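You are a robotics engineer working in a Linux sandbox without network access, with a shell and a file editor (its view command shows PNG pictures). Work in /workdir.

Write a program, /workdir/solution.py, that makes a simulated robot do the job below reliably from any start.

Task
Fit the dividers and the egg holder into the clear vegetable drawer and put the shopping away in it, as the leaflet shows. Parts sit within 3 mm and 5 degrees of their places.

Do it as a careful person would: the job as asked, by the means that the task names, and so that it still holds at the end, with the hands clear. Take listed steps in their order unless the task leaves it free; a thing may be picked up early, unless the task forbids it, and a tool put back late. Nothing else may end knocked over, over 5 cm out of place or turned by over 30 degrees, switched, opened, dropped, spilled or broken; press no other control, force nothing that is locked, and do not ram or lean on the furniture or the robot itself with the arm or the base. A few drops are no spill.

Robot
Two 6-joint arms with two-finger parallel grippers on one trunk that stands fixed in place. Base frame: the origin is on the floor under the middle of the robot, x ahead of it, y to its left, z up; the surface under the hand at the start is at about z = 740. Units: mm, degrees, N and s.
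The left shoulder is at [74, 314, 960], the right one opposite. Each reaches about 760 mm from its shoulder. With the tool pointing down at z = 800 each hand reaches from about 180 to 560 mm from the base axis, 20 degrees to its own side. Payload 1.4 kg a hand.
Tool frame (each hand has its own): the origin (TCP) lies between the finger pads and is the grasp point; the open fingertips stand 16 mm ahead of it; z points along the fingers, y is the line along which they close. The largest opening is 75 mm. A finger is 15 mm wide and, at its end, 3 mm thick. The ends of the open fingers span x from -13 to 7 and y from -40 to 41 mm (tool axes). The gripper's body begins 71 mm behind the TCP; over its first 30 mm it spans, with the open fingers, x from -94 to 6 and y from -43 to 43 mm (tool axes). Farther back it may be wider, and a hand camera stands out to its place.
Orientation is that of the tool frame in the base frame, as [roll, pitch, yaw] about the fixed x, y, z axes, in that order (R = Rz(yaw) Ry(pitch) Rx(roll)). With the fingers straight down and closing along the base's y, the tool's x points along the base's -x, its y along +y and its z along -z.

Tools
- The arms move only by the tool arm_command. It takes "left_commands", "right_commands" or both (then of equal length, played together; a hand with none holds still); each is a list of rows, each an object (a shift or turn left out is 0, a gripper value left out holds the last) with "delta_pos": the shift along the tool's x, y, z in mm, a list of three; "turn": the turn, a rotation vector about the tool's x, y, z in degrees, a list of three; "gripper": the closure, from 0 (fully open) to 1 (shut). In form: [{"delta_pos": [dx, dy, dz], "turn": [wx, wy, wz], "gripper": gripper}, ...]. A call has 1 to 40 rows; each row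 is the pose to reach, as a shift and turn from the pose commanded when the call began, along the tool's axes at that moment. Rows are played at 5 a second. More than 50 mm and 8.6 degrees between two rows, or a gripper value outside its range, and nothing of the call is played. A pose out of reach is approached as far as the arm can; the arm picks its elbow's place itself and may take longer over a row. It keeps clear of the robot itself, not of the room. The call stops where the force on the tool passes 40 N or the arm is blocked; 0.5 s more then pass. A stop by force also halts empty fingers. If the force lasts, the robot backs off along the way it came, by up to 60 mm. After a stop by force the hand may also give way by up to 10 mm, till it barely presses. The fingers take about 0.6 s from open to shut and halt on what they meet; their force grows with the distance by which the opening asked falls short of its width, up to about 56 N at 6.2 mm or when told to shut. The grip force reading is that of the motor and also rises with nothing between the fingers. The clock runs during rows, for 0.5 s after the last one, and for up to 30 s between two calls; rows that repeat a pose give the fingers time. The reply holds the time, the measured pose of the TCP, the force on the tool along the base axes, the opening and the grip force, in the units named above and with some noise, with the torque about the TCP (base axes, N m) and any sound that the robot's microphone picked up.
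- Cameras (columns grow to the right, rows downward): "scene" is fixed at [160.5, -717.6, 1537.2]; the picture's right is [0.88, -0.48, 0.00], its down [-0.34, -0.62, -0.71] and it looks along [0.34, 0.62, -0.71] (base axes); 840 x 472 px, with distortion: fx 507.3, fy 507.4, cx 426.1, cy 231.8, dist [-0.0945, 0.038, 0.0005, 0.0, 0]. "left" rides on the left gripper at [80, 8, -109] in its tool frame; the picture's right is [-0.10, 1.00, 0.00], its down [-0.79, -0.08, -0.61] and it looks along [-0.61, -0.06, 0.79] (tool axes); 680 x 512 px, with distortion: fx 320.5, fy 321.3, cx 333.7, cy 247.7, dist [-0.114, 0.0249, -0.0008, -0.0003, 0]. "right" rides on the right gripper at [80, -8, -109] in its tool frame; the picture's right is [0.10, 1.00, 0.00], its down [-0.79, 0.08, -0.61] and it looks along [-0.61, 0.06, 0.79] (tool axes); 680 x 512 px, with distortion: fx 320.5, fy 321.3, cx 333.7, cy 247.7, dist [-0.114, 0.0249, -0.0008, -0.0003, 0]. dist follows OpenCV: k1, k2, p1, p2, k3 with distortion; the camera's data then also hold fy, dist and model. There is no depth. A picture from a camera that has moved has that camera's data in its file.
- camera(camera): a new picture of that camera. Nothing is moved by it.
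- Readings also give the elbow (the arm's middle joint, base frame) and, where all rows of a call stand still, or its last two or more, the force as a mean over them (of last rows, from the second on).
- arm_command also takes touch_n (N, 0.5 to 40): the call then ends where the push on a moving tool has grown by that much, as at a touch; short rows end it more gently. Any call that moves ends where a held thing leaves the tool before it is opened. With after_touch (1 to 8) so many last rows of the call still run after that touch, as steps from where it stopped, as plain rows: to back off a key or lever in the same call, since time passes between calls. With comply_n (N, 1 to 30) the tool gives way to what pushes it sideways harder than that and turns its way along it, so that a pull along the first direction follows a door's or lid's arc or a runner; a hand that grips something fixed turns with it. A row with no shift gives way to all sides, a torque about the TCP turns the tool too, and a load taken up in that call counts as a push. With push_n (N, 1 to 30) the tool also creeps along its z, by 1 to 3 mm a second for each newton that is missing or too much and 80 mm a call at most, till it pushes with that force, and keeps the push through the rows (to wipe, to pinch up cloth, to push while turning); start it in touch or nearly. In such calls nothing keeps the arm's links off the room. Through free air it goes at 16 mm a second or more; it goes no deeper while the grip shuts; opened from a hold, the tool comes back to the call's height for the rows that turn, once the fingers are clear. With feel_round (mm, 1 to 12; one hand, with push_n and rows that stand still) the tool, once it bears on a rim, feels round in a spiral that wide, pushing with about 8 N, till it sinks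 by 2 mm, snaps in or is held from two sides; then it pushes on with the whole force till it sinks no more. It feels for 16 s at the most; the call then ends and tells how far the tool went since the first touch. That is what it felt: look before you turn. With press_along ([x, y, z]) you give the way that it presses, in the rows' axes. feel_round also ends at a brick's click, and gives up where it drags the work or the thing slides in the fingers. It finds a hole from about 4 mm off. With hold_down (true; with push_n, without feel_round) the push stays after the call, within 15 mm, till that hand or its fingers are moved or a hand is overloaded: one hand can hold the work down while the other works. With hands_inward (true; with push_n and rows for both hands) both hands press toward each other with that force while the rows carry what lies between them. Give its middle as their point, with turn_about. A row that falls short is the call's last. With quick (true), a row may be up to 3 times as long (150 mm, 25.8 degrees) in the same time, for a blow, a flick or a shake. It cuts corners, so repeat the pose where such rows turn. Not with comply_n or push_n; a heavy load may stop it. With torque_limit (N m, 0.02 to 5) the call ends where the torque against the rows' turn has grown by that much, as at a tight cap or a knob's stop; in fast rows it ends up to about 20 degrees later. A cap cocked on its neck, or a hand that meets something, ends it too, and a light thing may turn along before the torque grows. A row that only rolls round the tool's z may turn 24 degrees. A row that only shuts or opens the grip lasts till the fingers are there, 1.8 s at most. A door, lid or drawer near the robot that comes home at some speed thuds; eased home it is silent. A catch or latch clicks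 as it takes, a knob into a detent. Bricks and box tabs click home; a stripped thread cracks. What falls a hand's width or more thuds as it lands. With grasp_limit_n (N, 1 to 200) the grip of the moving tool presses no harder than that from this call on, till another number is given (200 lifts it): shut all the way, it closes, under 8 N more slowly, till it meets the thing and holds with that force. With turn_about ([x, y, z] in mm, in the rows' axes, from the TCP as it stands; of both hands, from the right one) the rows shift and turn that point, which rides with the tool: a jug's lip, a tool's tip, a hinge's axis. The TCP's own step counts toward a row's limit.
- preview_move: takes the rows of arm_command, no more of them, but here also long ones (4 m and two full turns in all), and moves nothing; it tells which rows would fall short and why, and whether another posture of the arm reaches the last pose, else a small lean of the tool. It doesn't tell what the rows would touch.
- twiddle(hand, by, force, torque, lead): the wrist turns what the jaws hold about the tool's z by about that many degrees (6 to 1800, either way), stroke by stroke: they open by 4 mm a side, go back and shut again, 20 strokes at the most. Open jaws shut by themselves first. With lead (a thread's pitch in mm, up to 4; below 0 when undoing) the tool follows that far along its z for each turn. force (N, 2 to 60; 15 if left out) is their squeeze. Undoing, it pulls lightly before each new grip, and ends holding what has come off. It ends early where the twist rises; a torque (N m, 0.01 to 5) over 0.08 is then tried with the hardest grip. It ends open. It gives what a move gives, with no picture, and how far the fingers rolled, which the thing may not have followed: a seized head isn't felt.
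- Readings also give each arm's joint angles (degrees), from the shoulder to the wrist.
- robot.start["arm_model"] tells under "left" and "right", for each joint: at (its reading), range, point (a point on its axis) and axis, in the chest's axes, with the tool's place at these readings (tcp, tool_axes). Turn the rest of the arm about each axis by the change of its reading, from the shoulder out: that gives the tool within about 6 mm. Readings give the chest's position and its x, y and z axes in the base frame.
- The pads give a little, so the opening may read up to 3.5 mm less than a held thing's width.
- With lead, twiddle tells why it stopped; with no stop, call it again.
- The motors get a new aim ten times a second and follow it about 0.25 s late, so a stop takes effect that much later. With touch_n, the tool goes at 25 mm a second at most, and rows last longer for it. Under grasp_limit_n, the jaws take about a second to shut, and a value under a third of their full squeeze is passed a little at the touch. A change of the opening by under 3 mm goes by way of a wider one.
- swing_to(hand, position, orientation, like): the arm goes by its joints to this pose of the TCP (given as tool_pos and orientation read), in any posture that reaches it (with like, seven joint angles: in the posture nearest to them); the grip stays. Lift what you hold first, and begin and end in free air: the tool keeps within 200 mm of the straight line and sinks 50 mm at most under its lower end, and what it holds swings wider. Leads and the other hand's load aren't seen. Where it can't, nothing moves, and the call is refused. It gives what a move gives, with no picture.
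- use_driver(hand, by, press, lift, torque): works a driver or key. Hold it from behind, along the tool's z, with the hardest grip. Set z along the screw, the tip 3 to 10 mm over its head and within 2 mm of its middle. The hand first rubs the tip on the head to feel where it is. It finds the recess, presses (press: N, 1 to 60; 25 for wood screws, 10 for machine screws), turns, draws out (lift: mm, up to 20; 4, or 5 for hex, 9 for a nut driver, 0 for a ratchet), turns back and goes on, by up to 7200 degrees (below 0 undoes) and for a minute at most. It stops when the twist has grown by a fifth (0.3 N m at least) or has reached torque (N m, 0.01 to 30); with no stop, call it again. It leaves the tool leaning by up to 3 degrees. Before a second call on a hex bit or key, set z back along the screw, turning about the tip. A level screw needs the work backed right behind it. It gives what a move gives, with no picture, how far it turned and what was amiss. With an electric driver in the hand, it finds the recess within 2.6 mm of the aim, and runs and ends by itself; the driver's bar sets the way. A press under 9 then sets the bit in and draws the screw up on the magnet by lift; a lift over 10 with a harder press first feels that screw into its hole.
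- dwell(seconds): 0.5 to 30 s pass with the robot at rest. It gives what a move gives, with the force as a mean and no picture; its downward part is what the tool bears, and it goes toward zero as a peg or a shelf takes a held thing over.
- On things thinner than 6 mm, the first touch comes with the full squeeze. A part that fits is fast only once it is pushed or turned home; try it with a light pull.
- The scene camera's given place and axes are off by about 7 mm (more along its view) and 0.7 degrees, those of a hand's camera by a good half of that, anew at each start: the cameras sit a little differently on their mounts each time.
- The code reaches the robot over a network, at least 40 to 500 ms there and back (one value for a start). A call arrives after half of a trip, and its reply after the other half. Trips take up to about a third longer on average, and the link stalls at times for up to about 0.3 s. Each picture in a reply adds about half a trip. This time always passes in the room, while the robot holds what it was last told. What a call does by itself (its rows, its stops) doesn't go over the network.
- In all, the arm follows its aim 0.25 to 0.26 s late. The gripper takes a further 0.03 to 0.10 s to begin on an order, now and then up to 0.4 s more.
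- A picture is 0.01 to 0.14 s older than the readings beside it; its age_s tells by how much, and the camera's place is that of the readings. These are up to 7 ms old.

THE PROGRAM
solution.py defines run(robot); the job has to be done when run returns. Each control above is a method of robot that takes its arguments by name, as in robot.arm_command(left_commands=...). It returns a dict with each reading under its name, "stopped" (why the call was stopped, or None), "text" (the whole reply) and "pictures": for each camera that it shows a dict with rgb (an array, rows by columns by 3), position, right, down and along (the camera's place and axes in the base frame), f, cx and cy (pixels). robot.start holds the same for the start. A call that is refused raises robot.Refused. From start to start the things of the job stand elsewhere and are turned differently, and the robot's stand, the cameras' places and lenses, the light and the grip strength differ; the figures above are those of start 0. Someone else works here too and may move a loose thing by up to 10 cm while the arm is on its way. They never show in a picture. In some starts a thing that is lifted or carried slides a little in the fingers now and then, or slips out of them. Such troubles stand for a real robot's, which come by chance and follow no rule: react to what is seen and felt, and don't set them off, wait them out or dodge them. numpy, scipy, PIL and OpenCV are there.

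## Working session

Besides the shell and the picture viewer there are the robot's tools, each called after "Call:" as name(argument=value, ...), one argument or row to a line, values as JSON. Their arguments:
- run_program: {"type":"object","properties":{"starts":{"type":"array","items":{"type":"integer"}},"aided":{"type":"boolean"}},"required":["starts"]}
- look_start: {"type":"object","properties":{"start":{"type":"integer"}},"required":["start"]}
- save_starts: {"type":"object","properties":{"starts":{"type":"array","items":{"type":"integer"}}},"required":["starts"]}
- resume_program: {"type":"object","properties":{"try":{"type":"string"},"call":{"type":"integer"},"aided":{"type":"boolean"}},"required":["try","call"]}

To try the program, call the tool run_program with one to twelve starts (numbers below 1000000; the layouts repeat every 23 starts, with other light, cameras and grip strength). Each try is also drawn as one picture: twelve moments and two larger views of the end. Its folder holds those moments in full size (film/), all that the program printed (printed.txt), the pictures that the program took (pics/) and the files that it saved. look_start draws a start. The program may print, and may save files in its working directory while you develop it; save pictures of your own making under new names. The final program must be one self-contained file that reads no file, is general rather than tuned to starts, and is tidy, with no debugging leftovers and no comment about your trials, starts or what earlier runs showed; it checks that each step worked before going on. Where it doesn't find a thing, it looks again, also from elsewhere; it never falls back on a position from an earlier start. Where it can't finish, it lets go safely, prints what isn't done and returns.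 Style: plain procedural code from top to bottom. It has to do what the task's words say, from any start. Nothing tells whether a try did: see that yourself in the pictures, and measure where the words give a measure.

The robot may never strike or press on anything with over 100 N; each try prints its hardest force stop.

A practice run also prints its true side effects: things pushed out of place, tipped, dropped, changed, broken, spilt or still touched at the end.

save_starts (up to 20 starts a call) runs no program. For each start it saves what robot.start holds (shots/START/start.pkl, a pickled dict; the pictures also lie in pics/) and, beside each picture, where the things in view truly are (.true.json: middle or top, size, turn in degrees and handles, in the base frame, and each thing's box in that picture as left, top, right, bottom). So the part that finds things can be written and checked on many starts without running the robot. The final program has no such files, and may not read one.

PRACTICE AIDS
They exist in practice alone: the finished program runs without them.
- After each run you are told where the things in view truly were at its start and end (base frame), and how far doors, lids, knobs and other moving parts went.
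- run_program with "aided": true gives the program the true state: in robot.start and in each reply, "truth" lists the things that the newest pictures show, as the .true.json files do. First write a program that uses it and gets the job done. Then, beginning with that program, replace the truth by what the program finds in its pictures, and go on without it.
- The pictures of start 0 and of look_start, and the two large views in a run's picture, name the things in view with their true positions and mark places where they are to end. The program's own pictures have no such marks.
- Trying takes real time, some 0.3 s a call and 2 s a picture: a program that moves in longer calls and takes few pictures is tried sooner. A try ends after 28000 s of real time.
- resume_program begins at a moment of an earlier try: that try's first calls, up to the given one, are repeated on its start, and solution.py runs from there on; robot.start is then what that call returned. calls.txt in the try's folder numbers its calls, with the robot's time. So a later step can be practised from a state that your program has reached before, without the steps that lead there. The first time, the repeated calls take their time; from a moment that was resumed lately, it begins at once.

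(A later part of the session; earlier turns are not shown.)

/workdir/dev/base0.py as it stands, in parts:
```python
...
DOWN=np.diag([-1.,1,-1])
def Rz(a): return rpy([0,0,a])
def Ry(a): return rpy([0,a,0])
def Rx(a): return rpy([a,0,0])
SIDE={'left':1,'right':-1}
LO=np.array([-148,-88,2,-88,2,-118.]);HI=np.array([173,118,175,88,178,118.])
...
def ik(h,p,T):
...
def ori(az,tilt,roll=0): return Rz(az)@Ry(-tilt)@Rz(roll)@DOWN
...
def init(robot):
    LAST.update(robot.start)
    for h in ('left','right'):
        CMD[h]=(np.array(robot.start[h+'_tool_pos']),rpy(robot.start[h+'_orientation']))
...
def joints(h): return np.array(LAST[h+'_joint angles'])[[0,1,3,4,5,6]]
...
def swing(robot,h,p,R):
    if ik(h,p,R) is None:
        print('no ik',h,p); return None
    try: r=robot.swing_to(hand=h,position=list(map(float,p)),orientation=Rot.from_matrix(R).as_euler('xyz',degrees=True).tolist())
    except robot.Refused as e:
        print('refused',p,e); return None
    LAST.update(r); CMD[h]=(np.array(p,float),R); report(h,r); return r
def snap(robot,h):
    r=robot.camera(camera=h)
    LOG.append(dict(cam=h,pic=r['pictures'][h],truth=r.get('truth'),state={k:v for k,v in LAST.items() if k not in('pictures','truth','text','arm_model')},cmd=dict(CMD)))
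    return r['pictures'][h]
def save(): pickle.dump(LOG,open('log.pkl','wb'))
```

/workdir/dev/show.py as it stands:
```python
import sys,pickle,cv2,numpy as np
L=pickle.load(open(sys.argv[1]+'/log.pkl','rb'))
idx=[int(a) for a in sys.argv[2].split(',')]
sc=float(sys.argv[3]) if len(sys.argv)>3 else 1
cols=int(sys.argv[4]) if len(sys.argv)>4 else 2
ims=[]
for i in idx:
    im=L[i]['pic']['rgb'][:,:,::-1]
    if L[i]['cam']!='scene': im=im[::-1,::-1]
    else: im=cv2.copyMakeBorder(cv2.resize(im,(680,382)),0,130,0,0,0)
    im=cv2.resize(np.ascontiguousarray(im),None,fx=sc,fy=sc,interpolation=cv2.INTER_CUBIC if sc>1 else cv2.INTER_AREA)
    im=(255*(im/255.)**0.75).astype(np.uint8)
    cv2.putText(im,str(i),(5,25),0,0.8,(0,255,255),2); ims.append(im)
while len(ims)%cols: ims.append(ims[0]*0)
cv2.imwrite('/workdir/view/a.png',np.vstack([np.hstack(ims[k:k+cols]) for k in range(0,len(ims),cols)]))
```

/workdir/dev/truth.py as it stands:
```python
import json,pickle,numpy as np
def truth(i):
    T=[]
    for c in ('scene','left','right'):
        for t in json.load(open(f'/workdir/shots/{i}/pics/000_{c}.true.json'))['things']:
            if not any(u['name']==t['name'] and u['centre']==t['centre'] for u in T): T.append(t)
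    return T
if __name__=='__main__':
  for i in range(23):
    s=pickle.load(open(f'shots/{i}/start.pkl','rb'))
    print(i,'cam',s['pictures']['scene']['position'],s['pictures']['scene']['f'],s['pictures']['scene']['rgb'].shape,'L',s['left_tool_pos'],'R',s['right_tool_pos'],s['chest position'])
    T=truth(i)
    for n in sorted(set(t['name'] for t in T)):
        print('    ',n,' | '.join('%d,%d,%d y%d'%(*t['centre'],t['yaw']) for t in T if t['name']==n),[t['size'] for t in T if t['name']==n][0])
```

View /workdir/view/a.png

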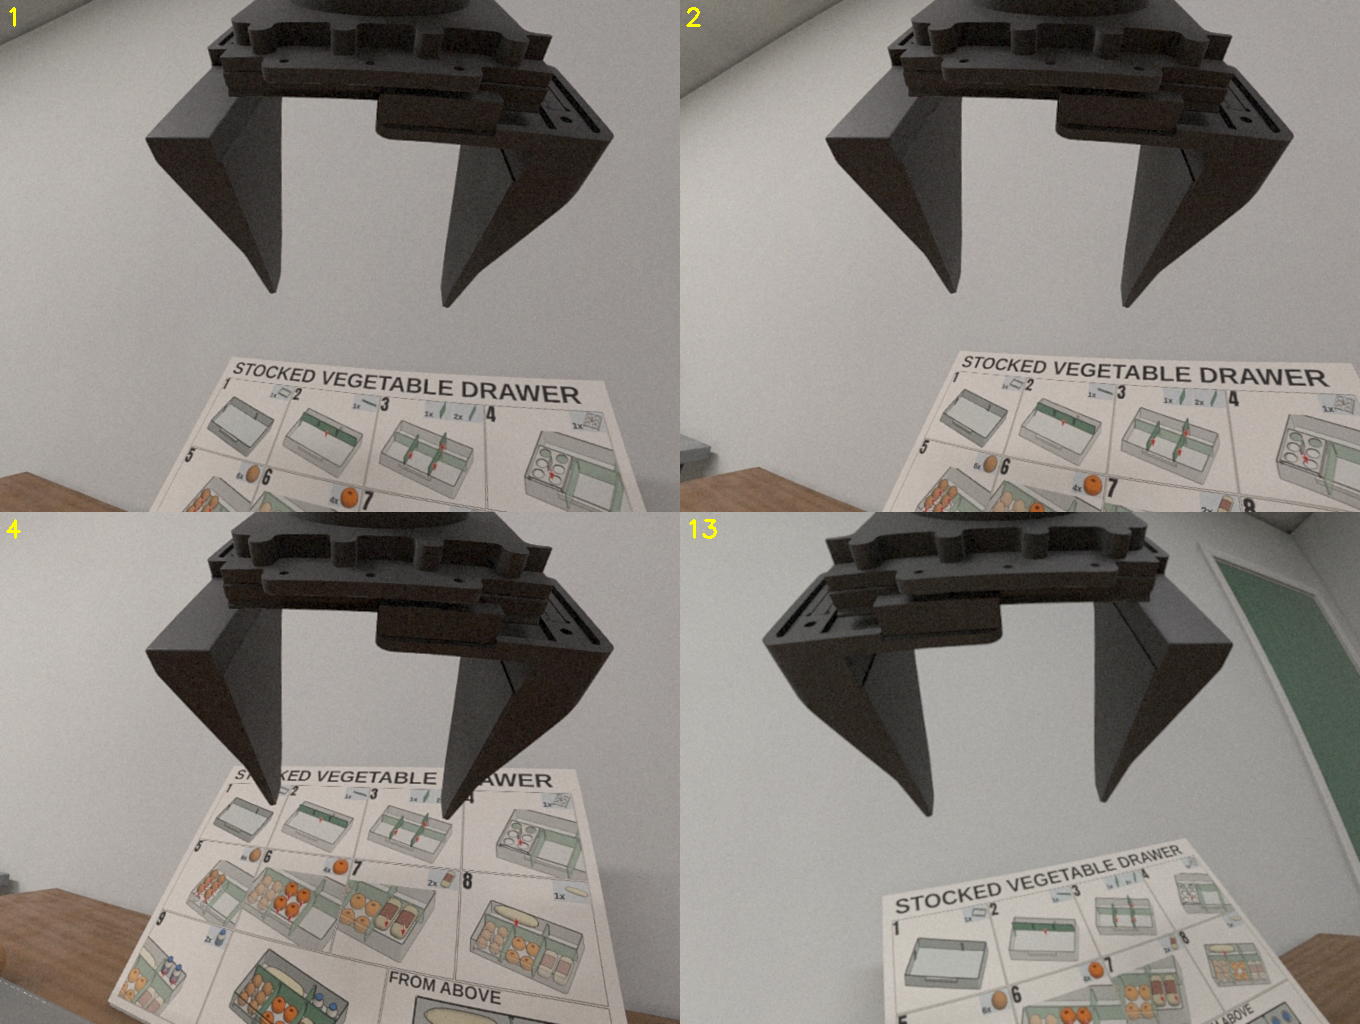

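```bash
cd /workdir; python3 dev/show.py runs/005_start0 0,6,8,9,16,17
```

```text
(no output)
```

View /workdir/view/a.png

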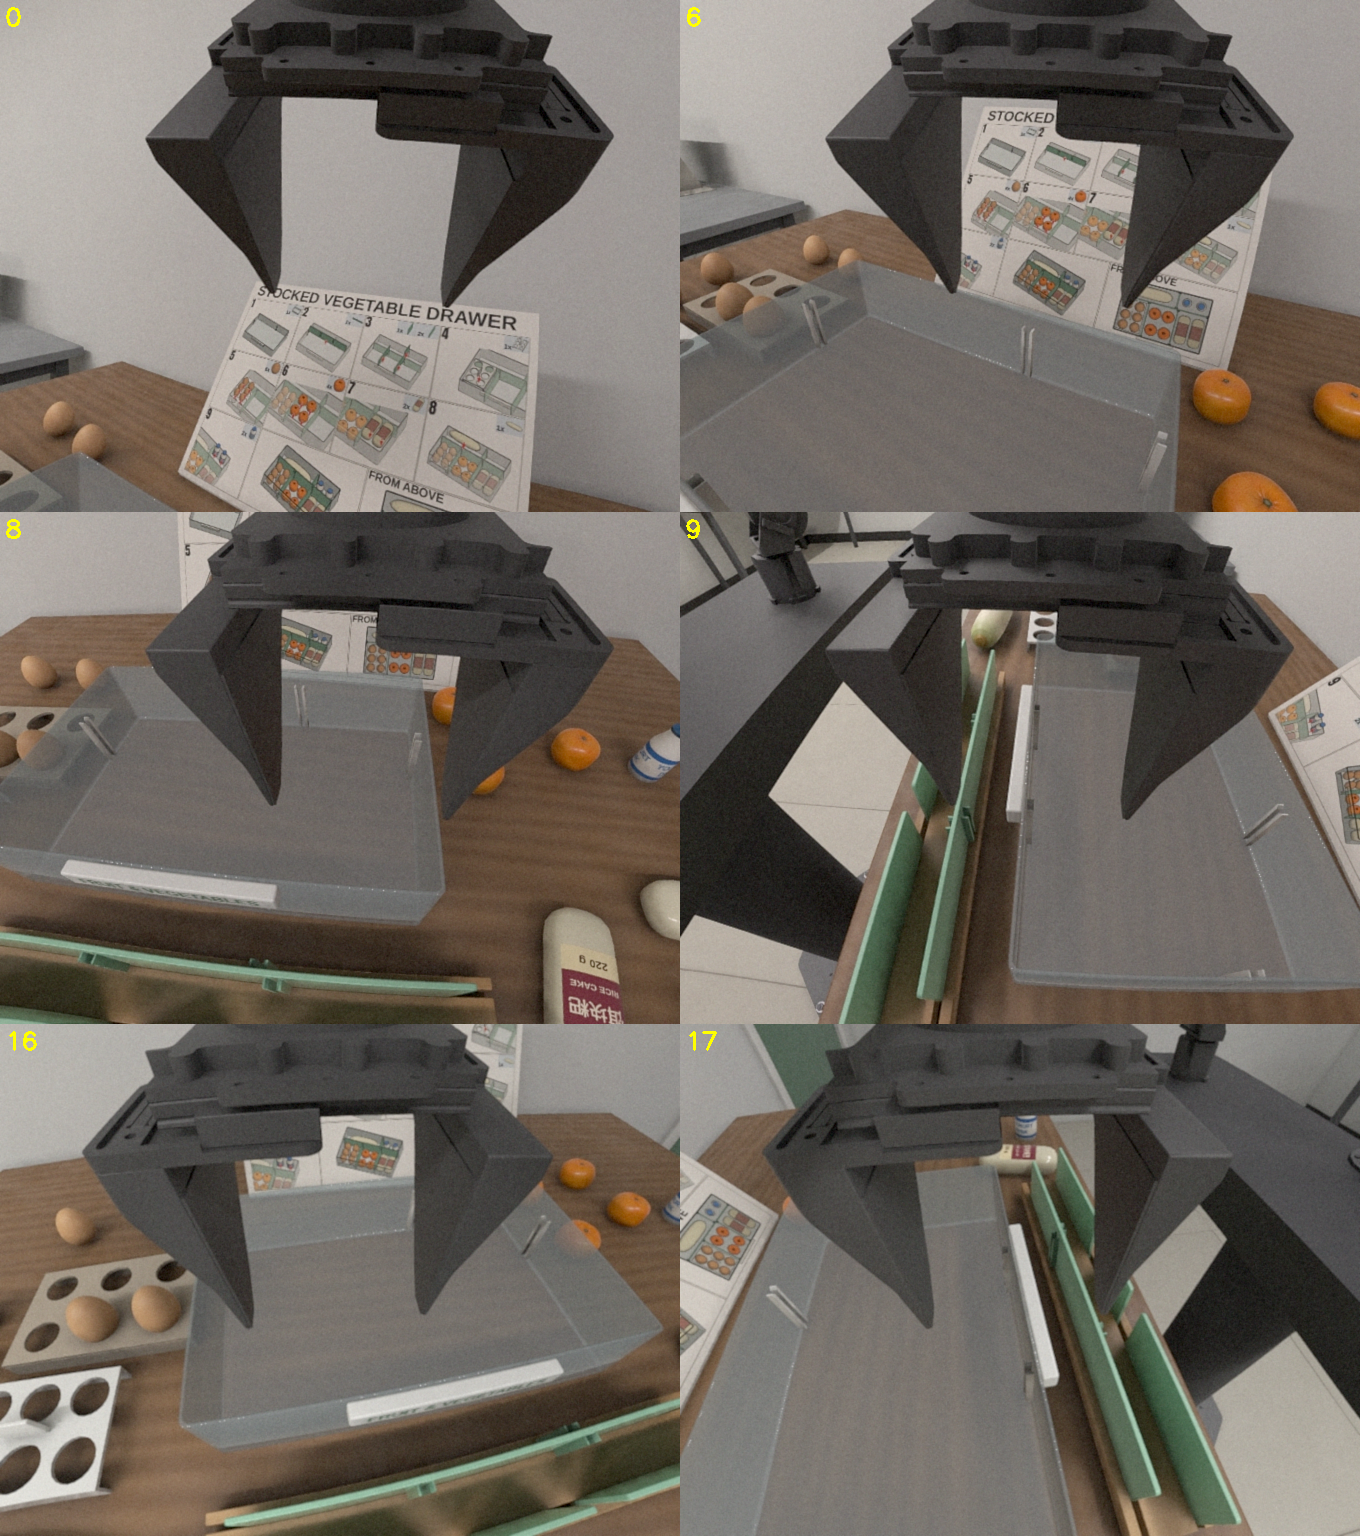

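```bash
cd /workdir; python3 dev/show.py runs/005_start0 10,11,18,19; python3 -c "
import cv2,pickle,numpy as np
L=pickle.load(open('runs/005_start0/log.pkl','rb'))
a=L[12]['pic']['rgb'][:,:,::-1]
b=cv2.resize(a[60:400,330:700],None,fx=2.2,fy=2.2,interpolation=cv2.INTER_CUBIC)
c=L[6]['pic']['rgb'][::-1,::-1,::-1][230:380,300:560]
c=cv2.resize(np.ascontiguousarray(c),None,fx=3,fy=3,interpolation=cv2.INTER_CUBIC)
c=cv2.copyMakeBorder(c,0,b.shape[0]-c.shape[0],0,0,0)
cv2.imwrite('view/b.png',(255*(np.hstack([b,c])/255.)**.7).astype(np.uint8))"
```

```text
(no output)
```

View /workdir/view/a.png

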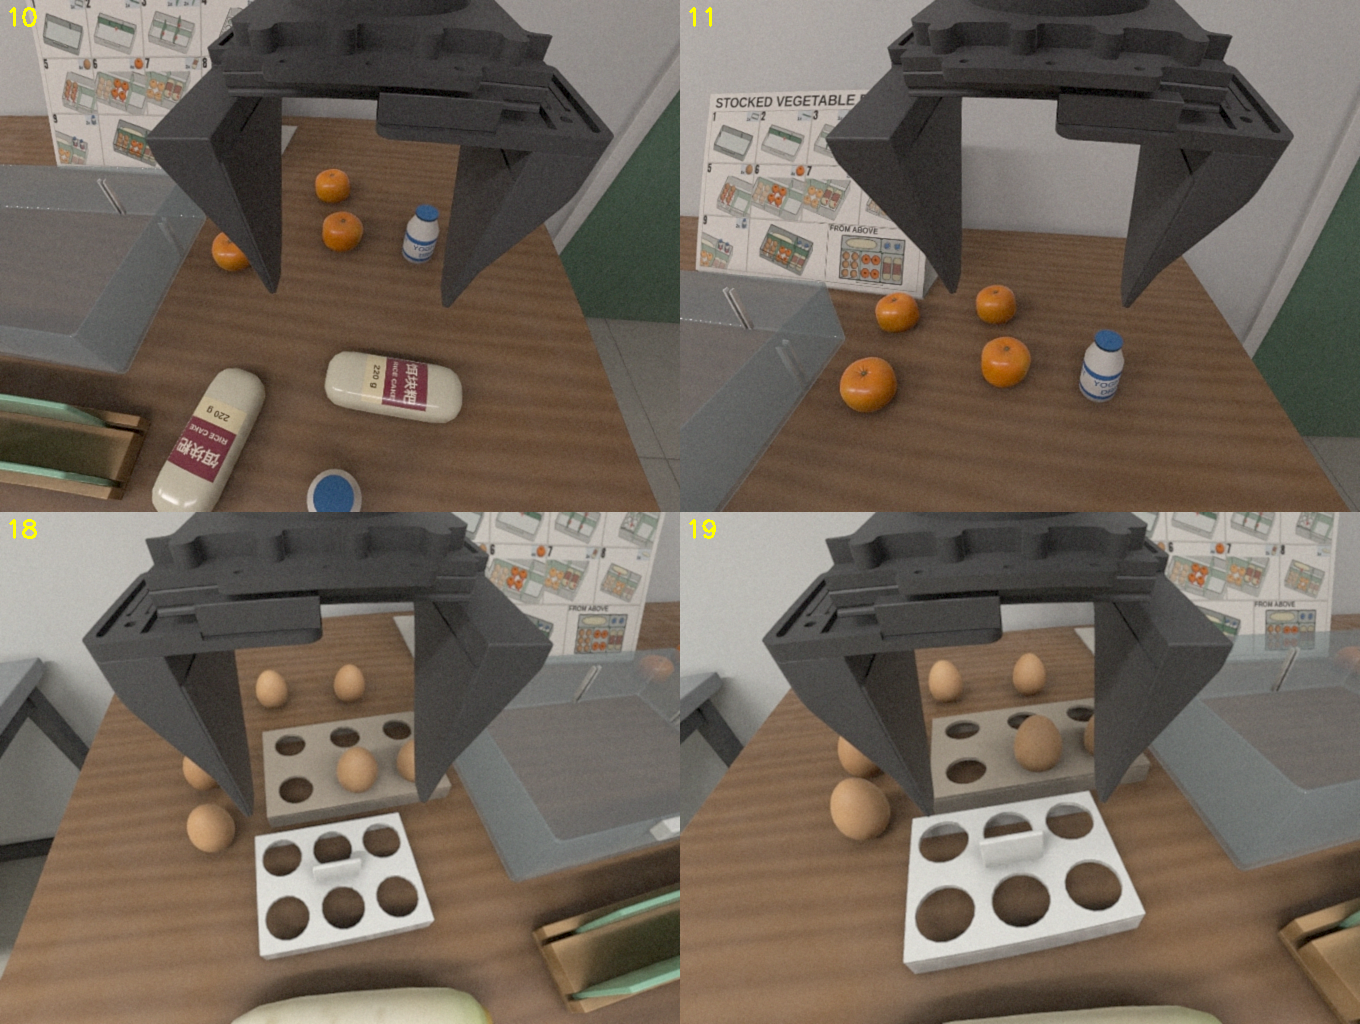

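View /workdir/view/b.png

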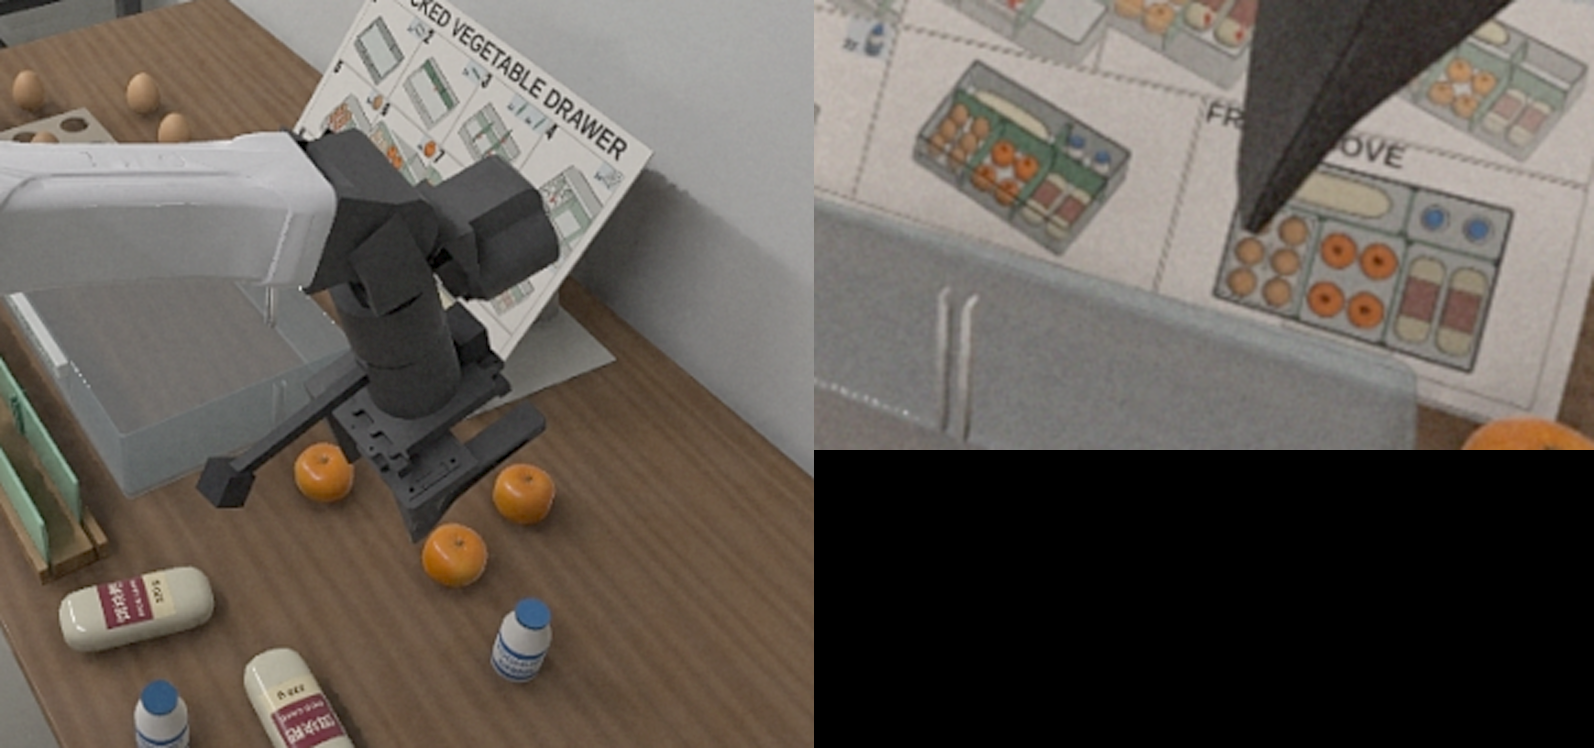

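```bash
cd /workdir
cat > dev/cam.py <<'E'
import numpy as np,cv2
def K(p): return np.array([[p['f'],0,p['cx']],[0,p['fy'],p['cy']],[0,0,1]])
def Rc(p):
    R=np.array([p['right'],p['down'],p['along']]).T
    u,_,v=np.linalg.svd(R); return u@v
def proj_cam(p,X):
    x=X[...,0]/X[...,2];y=X[...,1]/X[...,2];k1,k2,p1,p2,k3=p['dist'];r=x*x+y*y;d=1+r*(k1+r*(k2+r*k3))
    return np.stack([p['f']*(x*d+2*p1*x*y+p2*(r+2*x*x))+p['cx'],p['fy']*(y*d+p1*(r+2*y*y)+2*p2*x*y)+p['cy']],-1)
def proj(p,X,R=None,t=None):
    R=Rc(p) if R is None else R; t=p['position'] if t is None else t
    return proj_cam(p,(np.asarray(X,float)-t)@R)
def rays(p,uv):
    n=cv2.undistortPointsIter(np.asarray(uv,float).reshape(-1,1,2),K(p),np.array(p['dist']),None,None,(3,30,1e-9)).reshape(-1,2)
    return np.c_[n,np.ones(len(n))]
def ortho(p,x0,x1,y0,y1,z,s=1,R=None,t=None):
    X,Y=np.meshgrid(np.arange(x1,x0,-s),np.arange(y1,y0,-s),indexing='ij')
    R=Rc(p) if R is None else R; t=p['position'] if t is None else t
    C=(np.stack([X,Y,X*0+z],-1)-t)@R
    uv=proj_cam(p,C).astype(np.float32); uv[(C[...,2]<1)|(np.hypot(C[...,0],C[...,1])>1.8*C[...,2])]=-9
    return cv2.remap(p['rgb'],uv[...,0],uv[...,1],cv2.INTER_LINEAR)
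E
cat > /tmp/t.py <<'E'
import sys; sys.path.insert(0,'dev')
from cam import *; import pickle
L=pickle.load(open('runs/005_start0/log.pkl','rb'))
o=[ortho(L[i]['pic'],250,750,-550,-50,740,1) for i in (10,11,12)]
g=[]
for a in o:
    a=a.astype(np.float32).mean(2); l=np.log(a+5); h=cv2.GaussianBlur(l,(0,0),1.5)-cv2.GaussianBlur(l,(0,0),6)
    g.append(np.repeat(np.clip(128+h*1500,0,255).astype(np.uint8)[...,None],3,2))
cv2.imwrite('view/a.png',np.vstack([np.hstack(o)[:,:,::-1],np.hstack(g)]))
E
python3 /tmp/t.py
```

```text
(no output)
```

View /workdir/view/a.png

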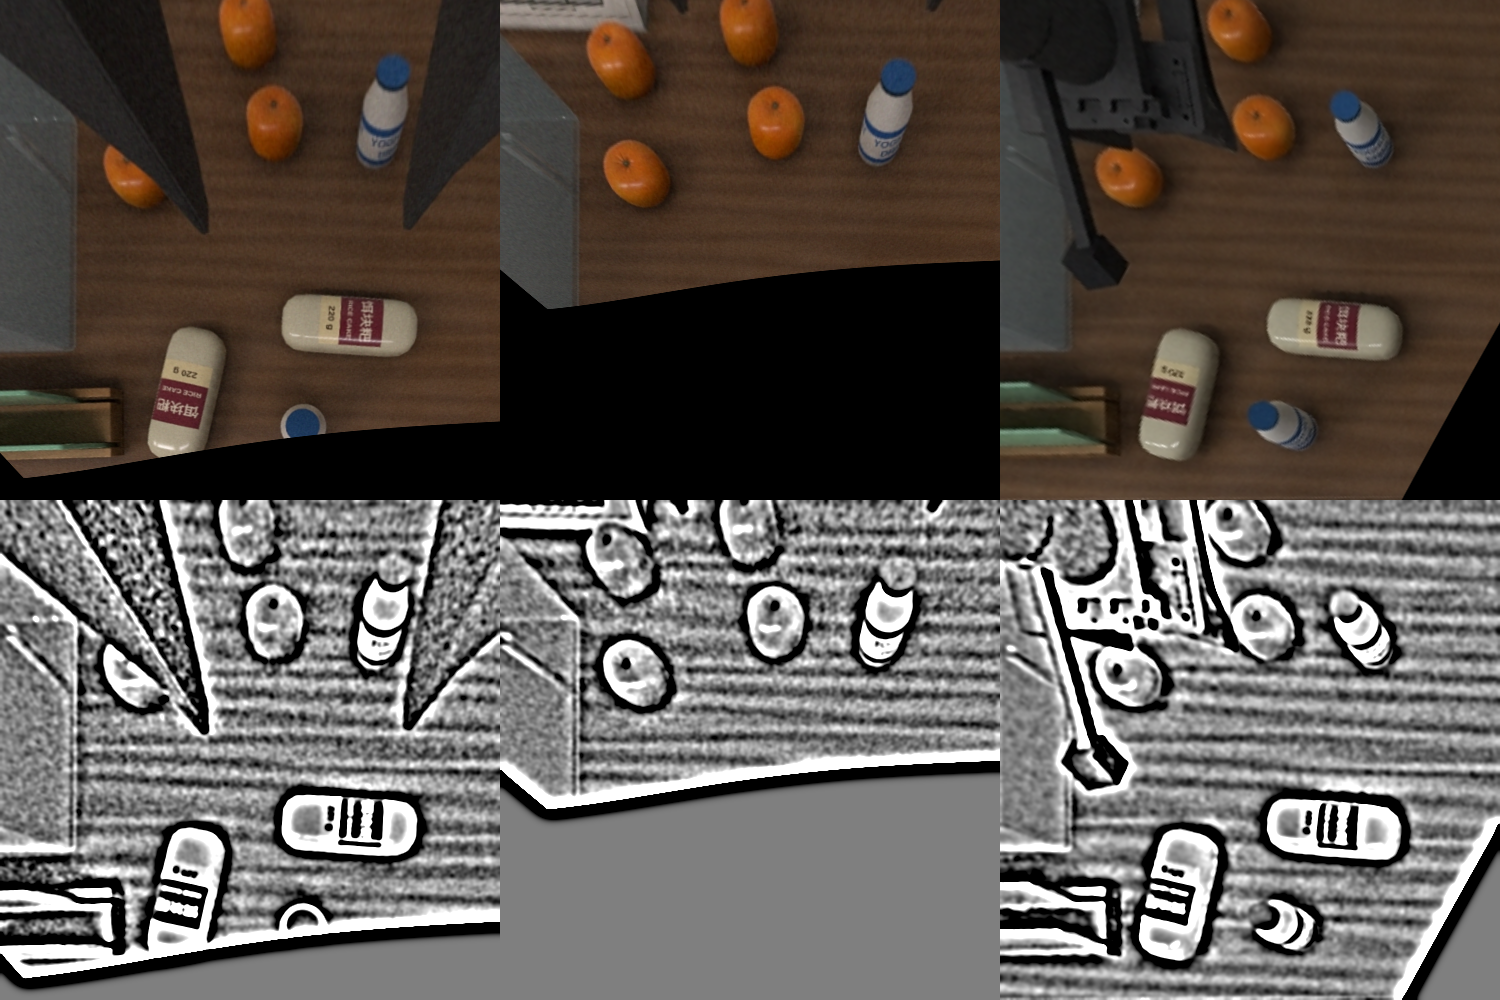

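```bash
cd /workdir; cat > /tmp/t.py <<'E'
import sys; sys.path.insert(0,'dev')
from cam import *; import pickle
from truth import truth
def box(t):
    a=np.radians(t['yaw']);R=np.array([[np.cos(a),-np.sin(a),0],[np.sin(a),np.cos(a),0],[0,0,1]])
    s=np.array(t['size'])/2;E=[]
    if t['name']=='long divider': s[1]=2
    for ax in range(3):
        for u in(-1,1):
            for v in(-1,1):
                P=np.zeros((20,3));P[:,ax]=np.linspace(-1,1,20);P[:,(ax+1)%3]=u;P[:,(ax+2)%3]=v
                E.append((P*s)@R.T+t['centre'])
    return E
def draw(p,T):
    im=(255*(p['rgb'][:,:,::-1]/255.)**.7).astype(np.uint8).copy()
    for t in T:
        if 'egg'==t['name'][-3:] or t['name']=='mandarin':
            u=proj(p,t['centre']); cv2.circle(im,tuple(np.int32(u)),2,(255,255,0),-1)
        else:
            for e in box(t):
                C=(e-p['position'])@Rc(p); e=e[np.hypot(C[:,0],C[:,1])<1.6*C[:,2]]
                if len(e)>1: cv2.polylines(im,[np.int32(proj(p,e)*16)],False,(255,0,255),1,cv2.LINE_AA,4)
    return im[::-1,::-1]
L=pickle.load(open('runs/005_start0/log.pkl','rb'))
ims=[draw(L[i]['pic'],truth(0)) for i in (8,16)]
for i,c in((3,'left'),(7,'right')):
    ims.append(draw(pickle.load(open(f'shots/{i}/start.pkl','rb'))['pictures'][c],truth(i)))
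cv2.imwrite('view/a.png',np.vstack([np.hstack(ims[:2]),np.hstack(ims[2:])]))
E
python3 /tmp/t.py
```

```text
(no output)
```

View /workdir/view/a.png

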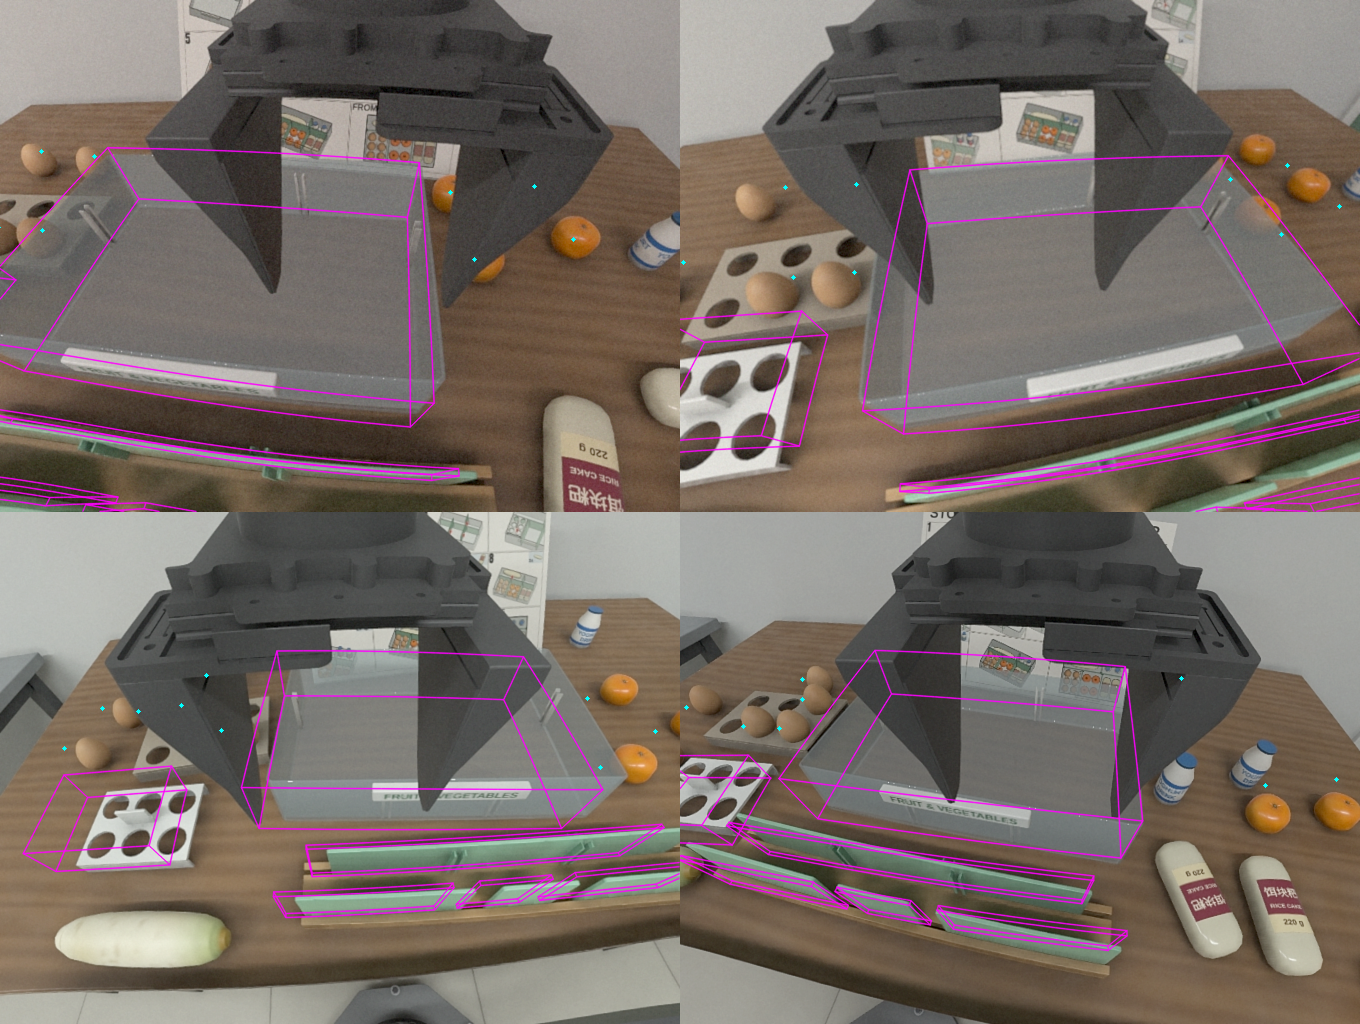

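```bash
cd /workdir; cat dev/base0.py > solution.py; cat >> solution.py <<'E'
def run(robot):
    init(robot)
    T={t['name']:t for t in robot.start['truth']}
    D=np.array(T['vegetable drawer']['centre'])
    rng=np.random.default_rng(int(D[0]+D[1]))
    park={'left':([280,480,1000],ori(30,10)),'right':([280,-480,1000],ori(-30,10))}
    for h in SIDE: swing(robot,h,*park[h])
    snap(robot,'scene')
    for h in SIDE:
        s=SIDE[h]; V=[]
        while len(V)<20:
            p=np.array([rng.uniform(280,600),D[1]+s*rng.uniform(-60,380),rng.uniform(900,1000)])
            az=np.degrees(np.arctan2(p[1]-300*s,p[0]-60))
            R=Rz(az+rng.uniform(-50,50))@Ry(-rng.uniform(-10,45))@Rx(rng.uniform(-15,15))@Rz(rng.uniform(-70,70))@DOWN
            c=p+R@[80,0,-109]; a=R@[-.45,0,.89]
            if a[2]>-.35 or c[2]<900: continue
            hit=c+a*(780-c[2])/a[2]
            if np.linalg.norm(hit[:2]-D[:2]-[-30,s*60])>130: continue
            q=ik(h,p,R)
            if q is None or (q<LO+4).any() or (q>HI-4).any() or q[2]<30: continue
            V.append((p,R,q))
        q=joints(h)
        while V:
            k=int(np.argmin([np.abs(v[2]-q).max() for v in V])); p,R,q=V.pop(k)
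            if swing(robot,h,p,R): snap(robot,h)
        swing(robot,h,*park[h])
    save()
E
sed -i 's/^    print(h,.cmd.,p,.err./    if VERB: print(h,"cmd",p,"err"/' solution.py; echo "VERB=0" >> solution.py
```

```text
(no output)
```

Call:
run_program(
  starts=[0,3,7],
  aided=true,
)

```text
start 0: the program ran to its end; ended at 61 s after 85 calls; force stops 0; side effects: none; picture: runs/006_start0/film.png
truly, at the start (base frame, mm): vegetable drawer middle [522.0, 68.0, 782.0], turned -90.0 degrees; long divider middle [355.0, 47.0, 780.0], turned -89.0 degrees; cross divider middle [311.0, 181.0, 780.0], turned -89.0 degrees; cross divider middle [314.0, -89.0, 780.0], turned -89.0 degrees; short divider middle [313.0, 46.0, 780.0], turned -89.0 degrees; egg holder middle [443.0, 421.0, 765.0], turned 0.0 degrees; brown egg middle [546.0, 316.0, 779.0], turned -90.0 degrees; brown egg middle [545.0, 382.0, 779.0], turned -90.0 degrees; brown egg middle [589.0, 547.0, 768.0], turned 158.0 degrees; brown egg middle [708.0, 357.0, 768.0], turned 96.0 degrees; brown egg middle [717.0, 465.0, 768.0], turned -116.0 degrees; brown egg middle [511.0, 534.0, 768.0], turned -73.0 degrees; mandarin middle [682.0, -177.0, 760.0], turned -107.0 degrees; mandarin middle [713.0, -300.0, 760.0], turned -121.0 degrees; mandarin middle [571.0, -192.0, 760.0], turned 54.0 degrees; mandarin middle [617.0, -324.0, 760.0], turned 144.0 degrees
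truly, at the end (base frame, mm): vegetable drawer middle [522.0, 68.0, 782.0], turned -90.0 degrees; long divider middle [355.0, 47.0, 780.0], turned -89.0 degrees; cross divider middle [311.0, 181.0, 780.0], turned -89.0 degrees; cross divider middle [314.0, -89.0, 780.0], turned -89.0 degrees; egg holder middle [443.0, 421.0, 765.0], turned 0.0 degrees; brown egg middle [546.0, 316.0, 779.0], turned -90.0 degrees; brown egg middle [545.0, 382.0, 779.0], turned -90.0 degrees; brown egg middle [589.0, 547.0, 768.0], turned 158.0 degrees; brown egg middle [708.0, 357.0, 768.0], turned 96.0 degrees; brown egg middle [717.0, 465.0, 768.0], turned -116.0 degrees; brown egg middle [511.0, 534.0, 768.0], turned -73.0 degrees; mandarin middle [682.0, -177.0, 760.0], turned -107.0 degrees; mandarin middle [713.0, -300.0, 760.0], turned -121.0 degrees; mandarin middle [571.0, -192.0, 760.0], turned 54.0 degrees; mandarin middle [617.0, -324.0, 760.0], turned 144.0 degrees; small rice cake pack middle [360.0, -239.0, 758.0], turned 77.0 degrees

start 3: the program ran to its end; ended at 58 s after 85 calls; force stops 0; side effects: none; picture: runs/006_start3/film.png
truly, at the start (base frame, mm): vegetable drawer middle [483.0, -40.0, 782.0], turned -96.0 degrees; long divider middle [302.0, -85.0, 780.0], turned -93.0 degrees; cross divider middle [267.0, 52.0, 780.0], turned -93.0 degrees; cross divider middle [253.0, -218.0, 780.0], turned -93.0 degrees; short divider middle [260.0, -83.0, 780.0], turned -93.0 degrees; egg holder middle [391.0, 335.0, 765.0], turned 0.0 degrees; brown egg middle [512.0, 215.0, 779.0], turned -86.0 degrees; brown egg middle [516.0, 455.0, 768.0], turned -122.0 degrees; brown egg middle [601.0, 429.0, 768.0], turned -114.0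 degrees; brown egg middle [664.0, 268.0, 768.0], turned -64.0 degrees; brown egg middle [574.0, 285.0, 779.0], turned -86.0 degrees; brown egg middle [569.0, 351.0, 779.0], turned -86.0 degrees; mandarin middle [477.0, -460.0, 760.0], turned 173.0 degrees; mandarin middle [562.0, -384.0, 760.0], turned -30.0 degrees; mandarin middle [414.0, -310.0, 760.0], turned -156.0 degrees; mandarin middle [258.0, -350.0, 760.0], turned 106.0 degrees
truly, at the end (base frame, mm): vegetable drawer middle [483.0, -40.0, 782.0], turned -96.0 degrees; long divider middle [302.0, -85.0, 780.0], turned -93.0 degrees; cross divider middle [267.0, 52.0, 780.0], turned -93.0 degrees; cross divider middle [253.0, -218.0, 780.0], turned -93.0 degrees; short divider middle [260.0, -83.0, 780.0], turned -93.0 degrees; egg holder middle [391.0, 335.0, 765.0], turned 0.0 degrees; brown egg middle [512.0, 215.0, 779.0], turned -86.0 degrees; brown egg middle [601.0, 429.0, 768.0], turned -114.0 degrees; brown egg middle [664.0, 268.0, 768.0], turned -64.0 degrees; brown egg middle [574.0, 285.0, 779.0], turned -86.0 degrees; brown egg middle [569.0, 351.0, 779.0], turned -86.0 degrees; mandarin middle [477.0, -460.0, 760.0], turned 173.0 degrees; mandarin middle [562.0, -384.0, 760.0], turned -30.0 degrees; mandarin middle [414.0, -310.0, 760.0], turned -156.0 degrees; mandarin middle [258.0, -350.0, 760.0], turned 106.0 degrees; small rice cake pack middle [303.0, -569.0, 758.0], turned 172.0 degrees

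start 7: the program ran to its end; ended at 54 s after 85 calls; force stops 0; side effects: none; picture: runs/006_start7/film.png
truly, at the start (base frame, mm): vegetable drawer middle [504.0, -177.0, 782.0], turned -92.0 degrees; long divider middle [323.0, -132.0, 780.0], turned -92.0 degrees; cross divider middle [286.0, 4.0, 780.0], turned -92.0 degrees; cross divider middle [276.0, -266.0, 780.0], turned -92.0 degrees; short divider middle [281.0, -131.0, 780.0], turned -92.0 degrees; egg holder middle [381.0, 191.0, 765.0], turned 5.0 degrees; brown egg middle [502.0, 124.0, 779.0], turned -90.0 degrees; brown egg middle [502.0, 190.0, 779.0], turned -90.0 degrees; brown egg middle [551.0, 355.0, 768.0], turned 151.0 degrees; brown egg middle [568.0, 124.0, 779.0], turned -90.0 degrees; brown egg middle [636.0, 171.0, 768.0], turned -167.0 degrees; brown egg middle [425.0, 314.0, 768.0], turned 175.0 degrees; mandarin middle [478.0, -561.0, 760.0], turned -10.0 degrees; mandarin middle [704.0, -494.0, 760.0], turned -70.0 degrees; mandarin middle [275.0, -639.0, 760.0], turned 53.0 degrees; mandarin middle [500.0, -676.0, 760.0], turned -179.0 degrees
truly, at the end (base frame, mm): vegetable drawer middle [504.0, -177.0, 782.0], turned -92.0 degrees; long divider middle [323.0, -132.0, 780.0], turned -92.0 degrees; cross divider middle [286.0, 4.0, 780.0], turned -92.0 degrees; cross divider middle [276.0, -266.0, 780.0], turned -92.0 degrees; short divider middle [281.0, -131.0, 780.0], turned -92.0 degrees; egg holder middle [381.0, 191.0, 765.0], turned 5.0 degrees; brown egg middle [502.0, 124.0, 779.0], turned -90.0 degrees; brown egg middle [502.0, 190.0, 779.0], turned -90.0 degrees; brown egg middle [551.0, 355.0, 768.0], turned 151.0 degrees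; brown egg middle [568.0, 124.0, 779.0], turned -90.0 degrees; brown egg middle [636.0, 171.0, 768.0], turned -167.0 degrees; brown egg middle [425.0, 314.0, 768.0], turned 175.0 degrees; mandarin middle [478.0, -561.0, 760.0], turned -10.0 degrees; mandarin middle [704.0, -494.0, 760.0], turned -70.0 degrees; mandarin middle [275.0, -639.0, 760.0], turned 53.0 degrees; mandarin middle [500.0, -676.0, 760.0], turned -179.0 degrees
```

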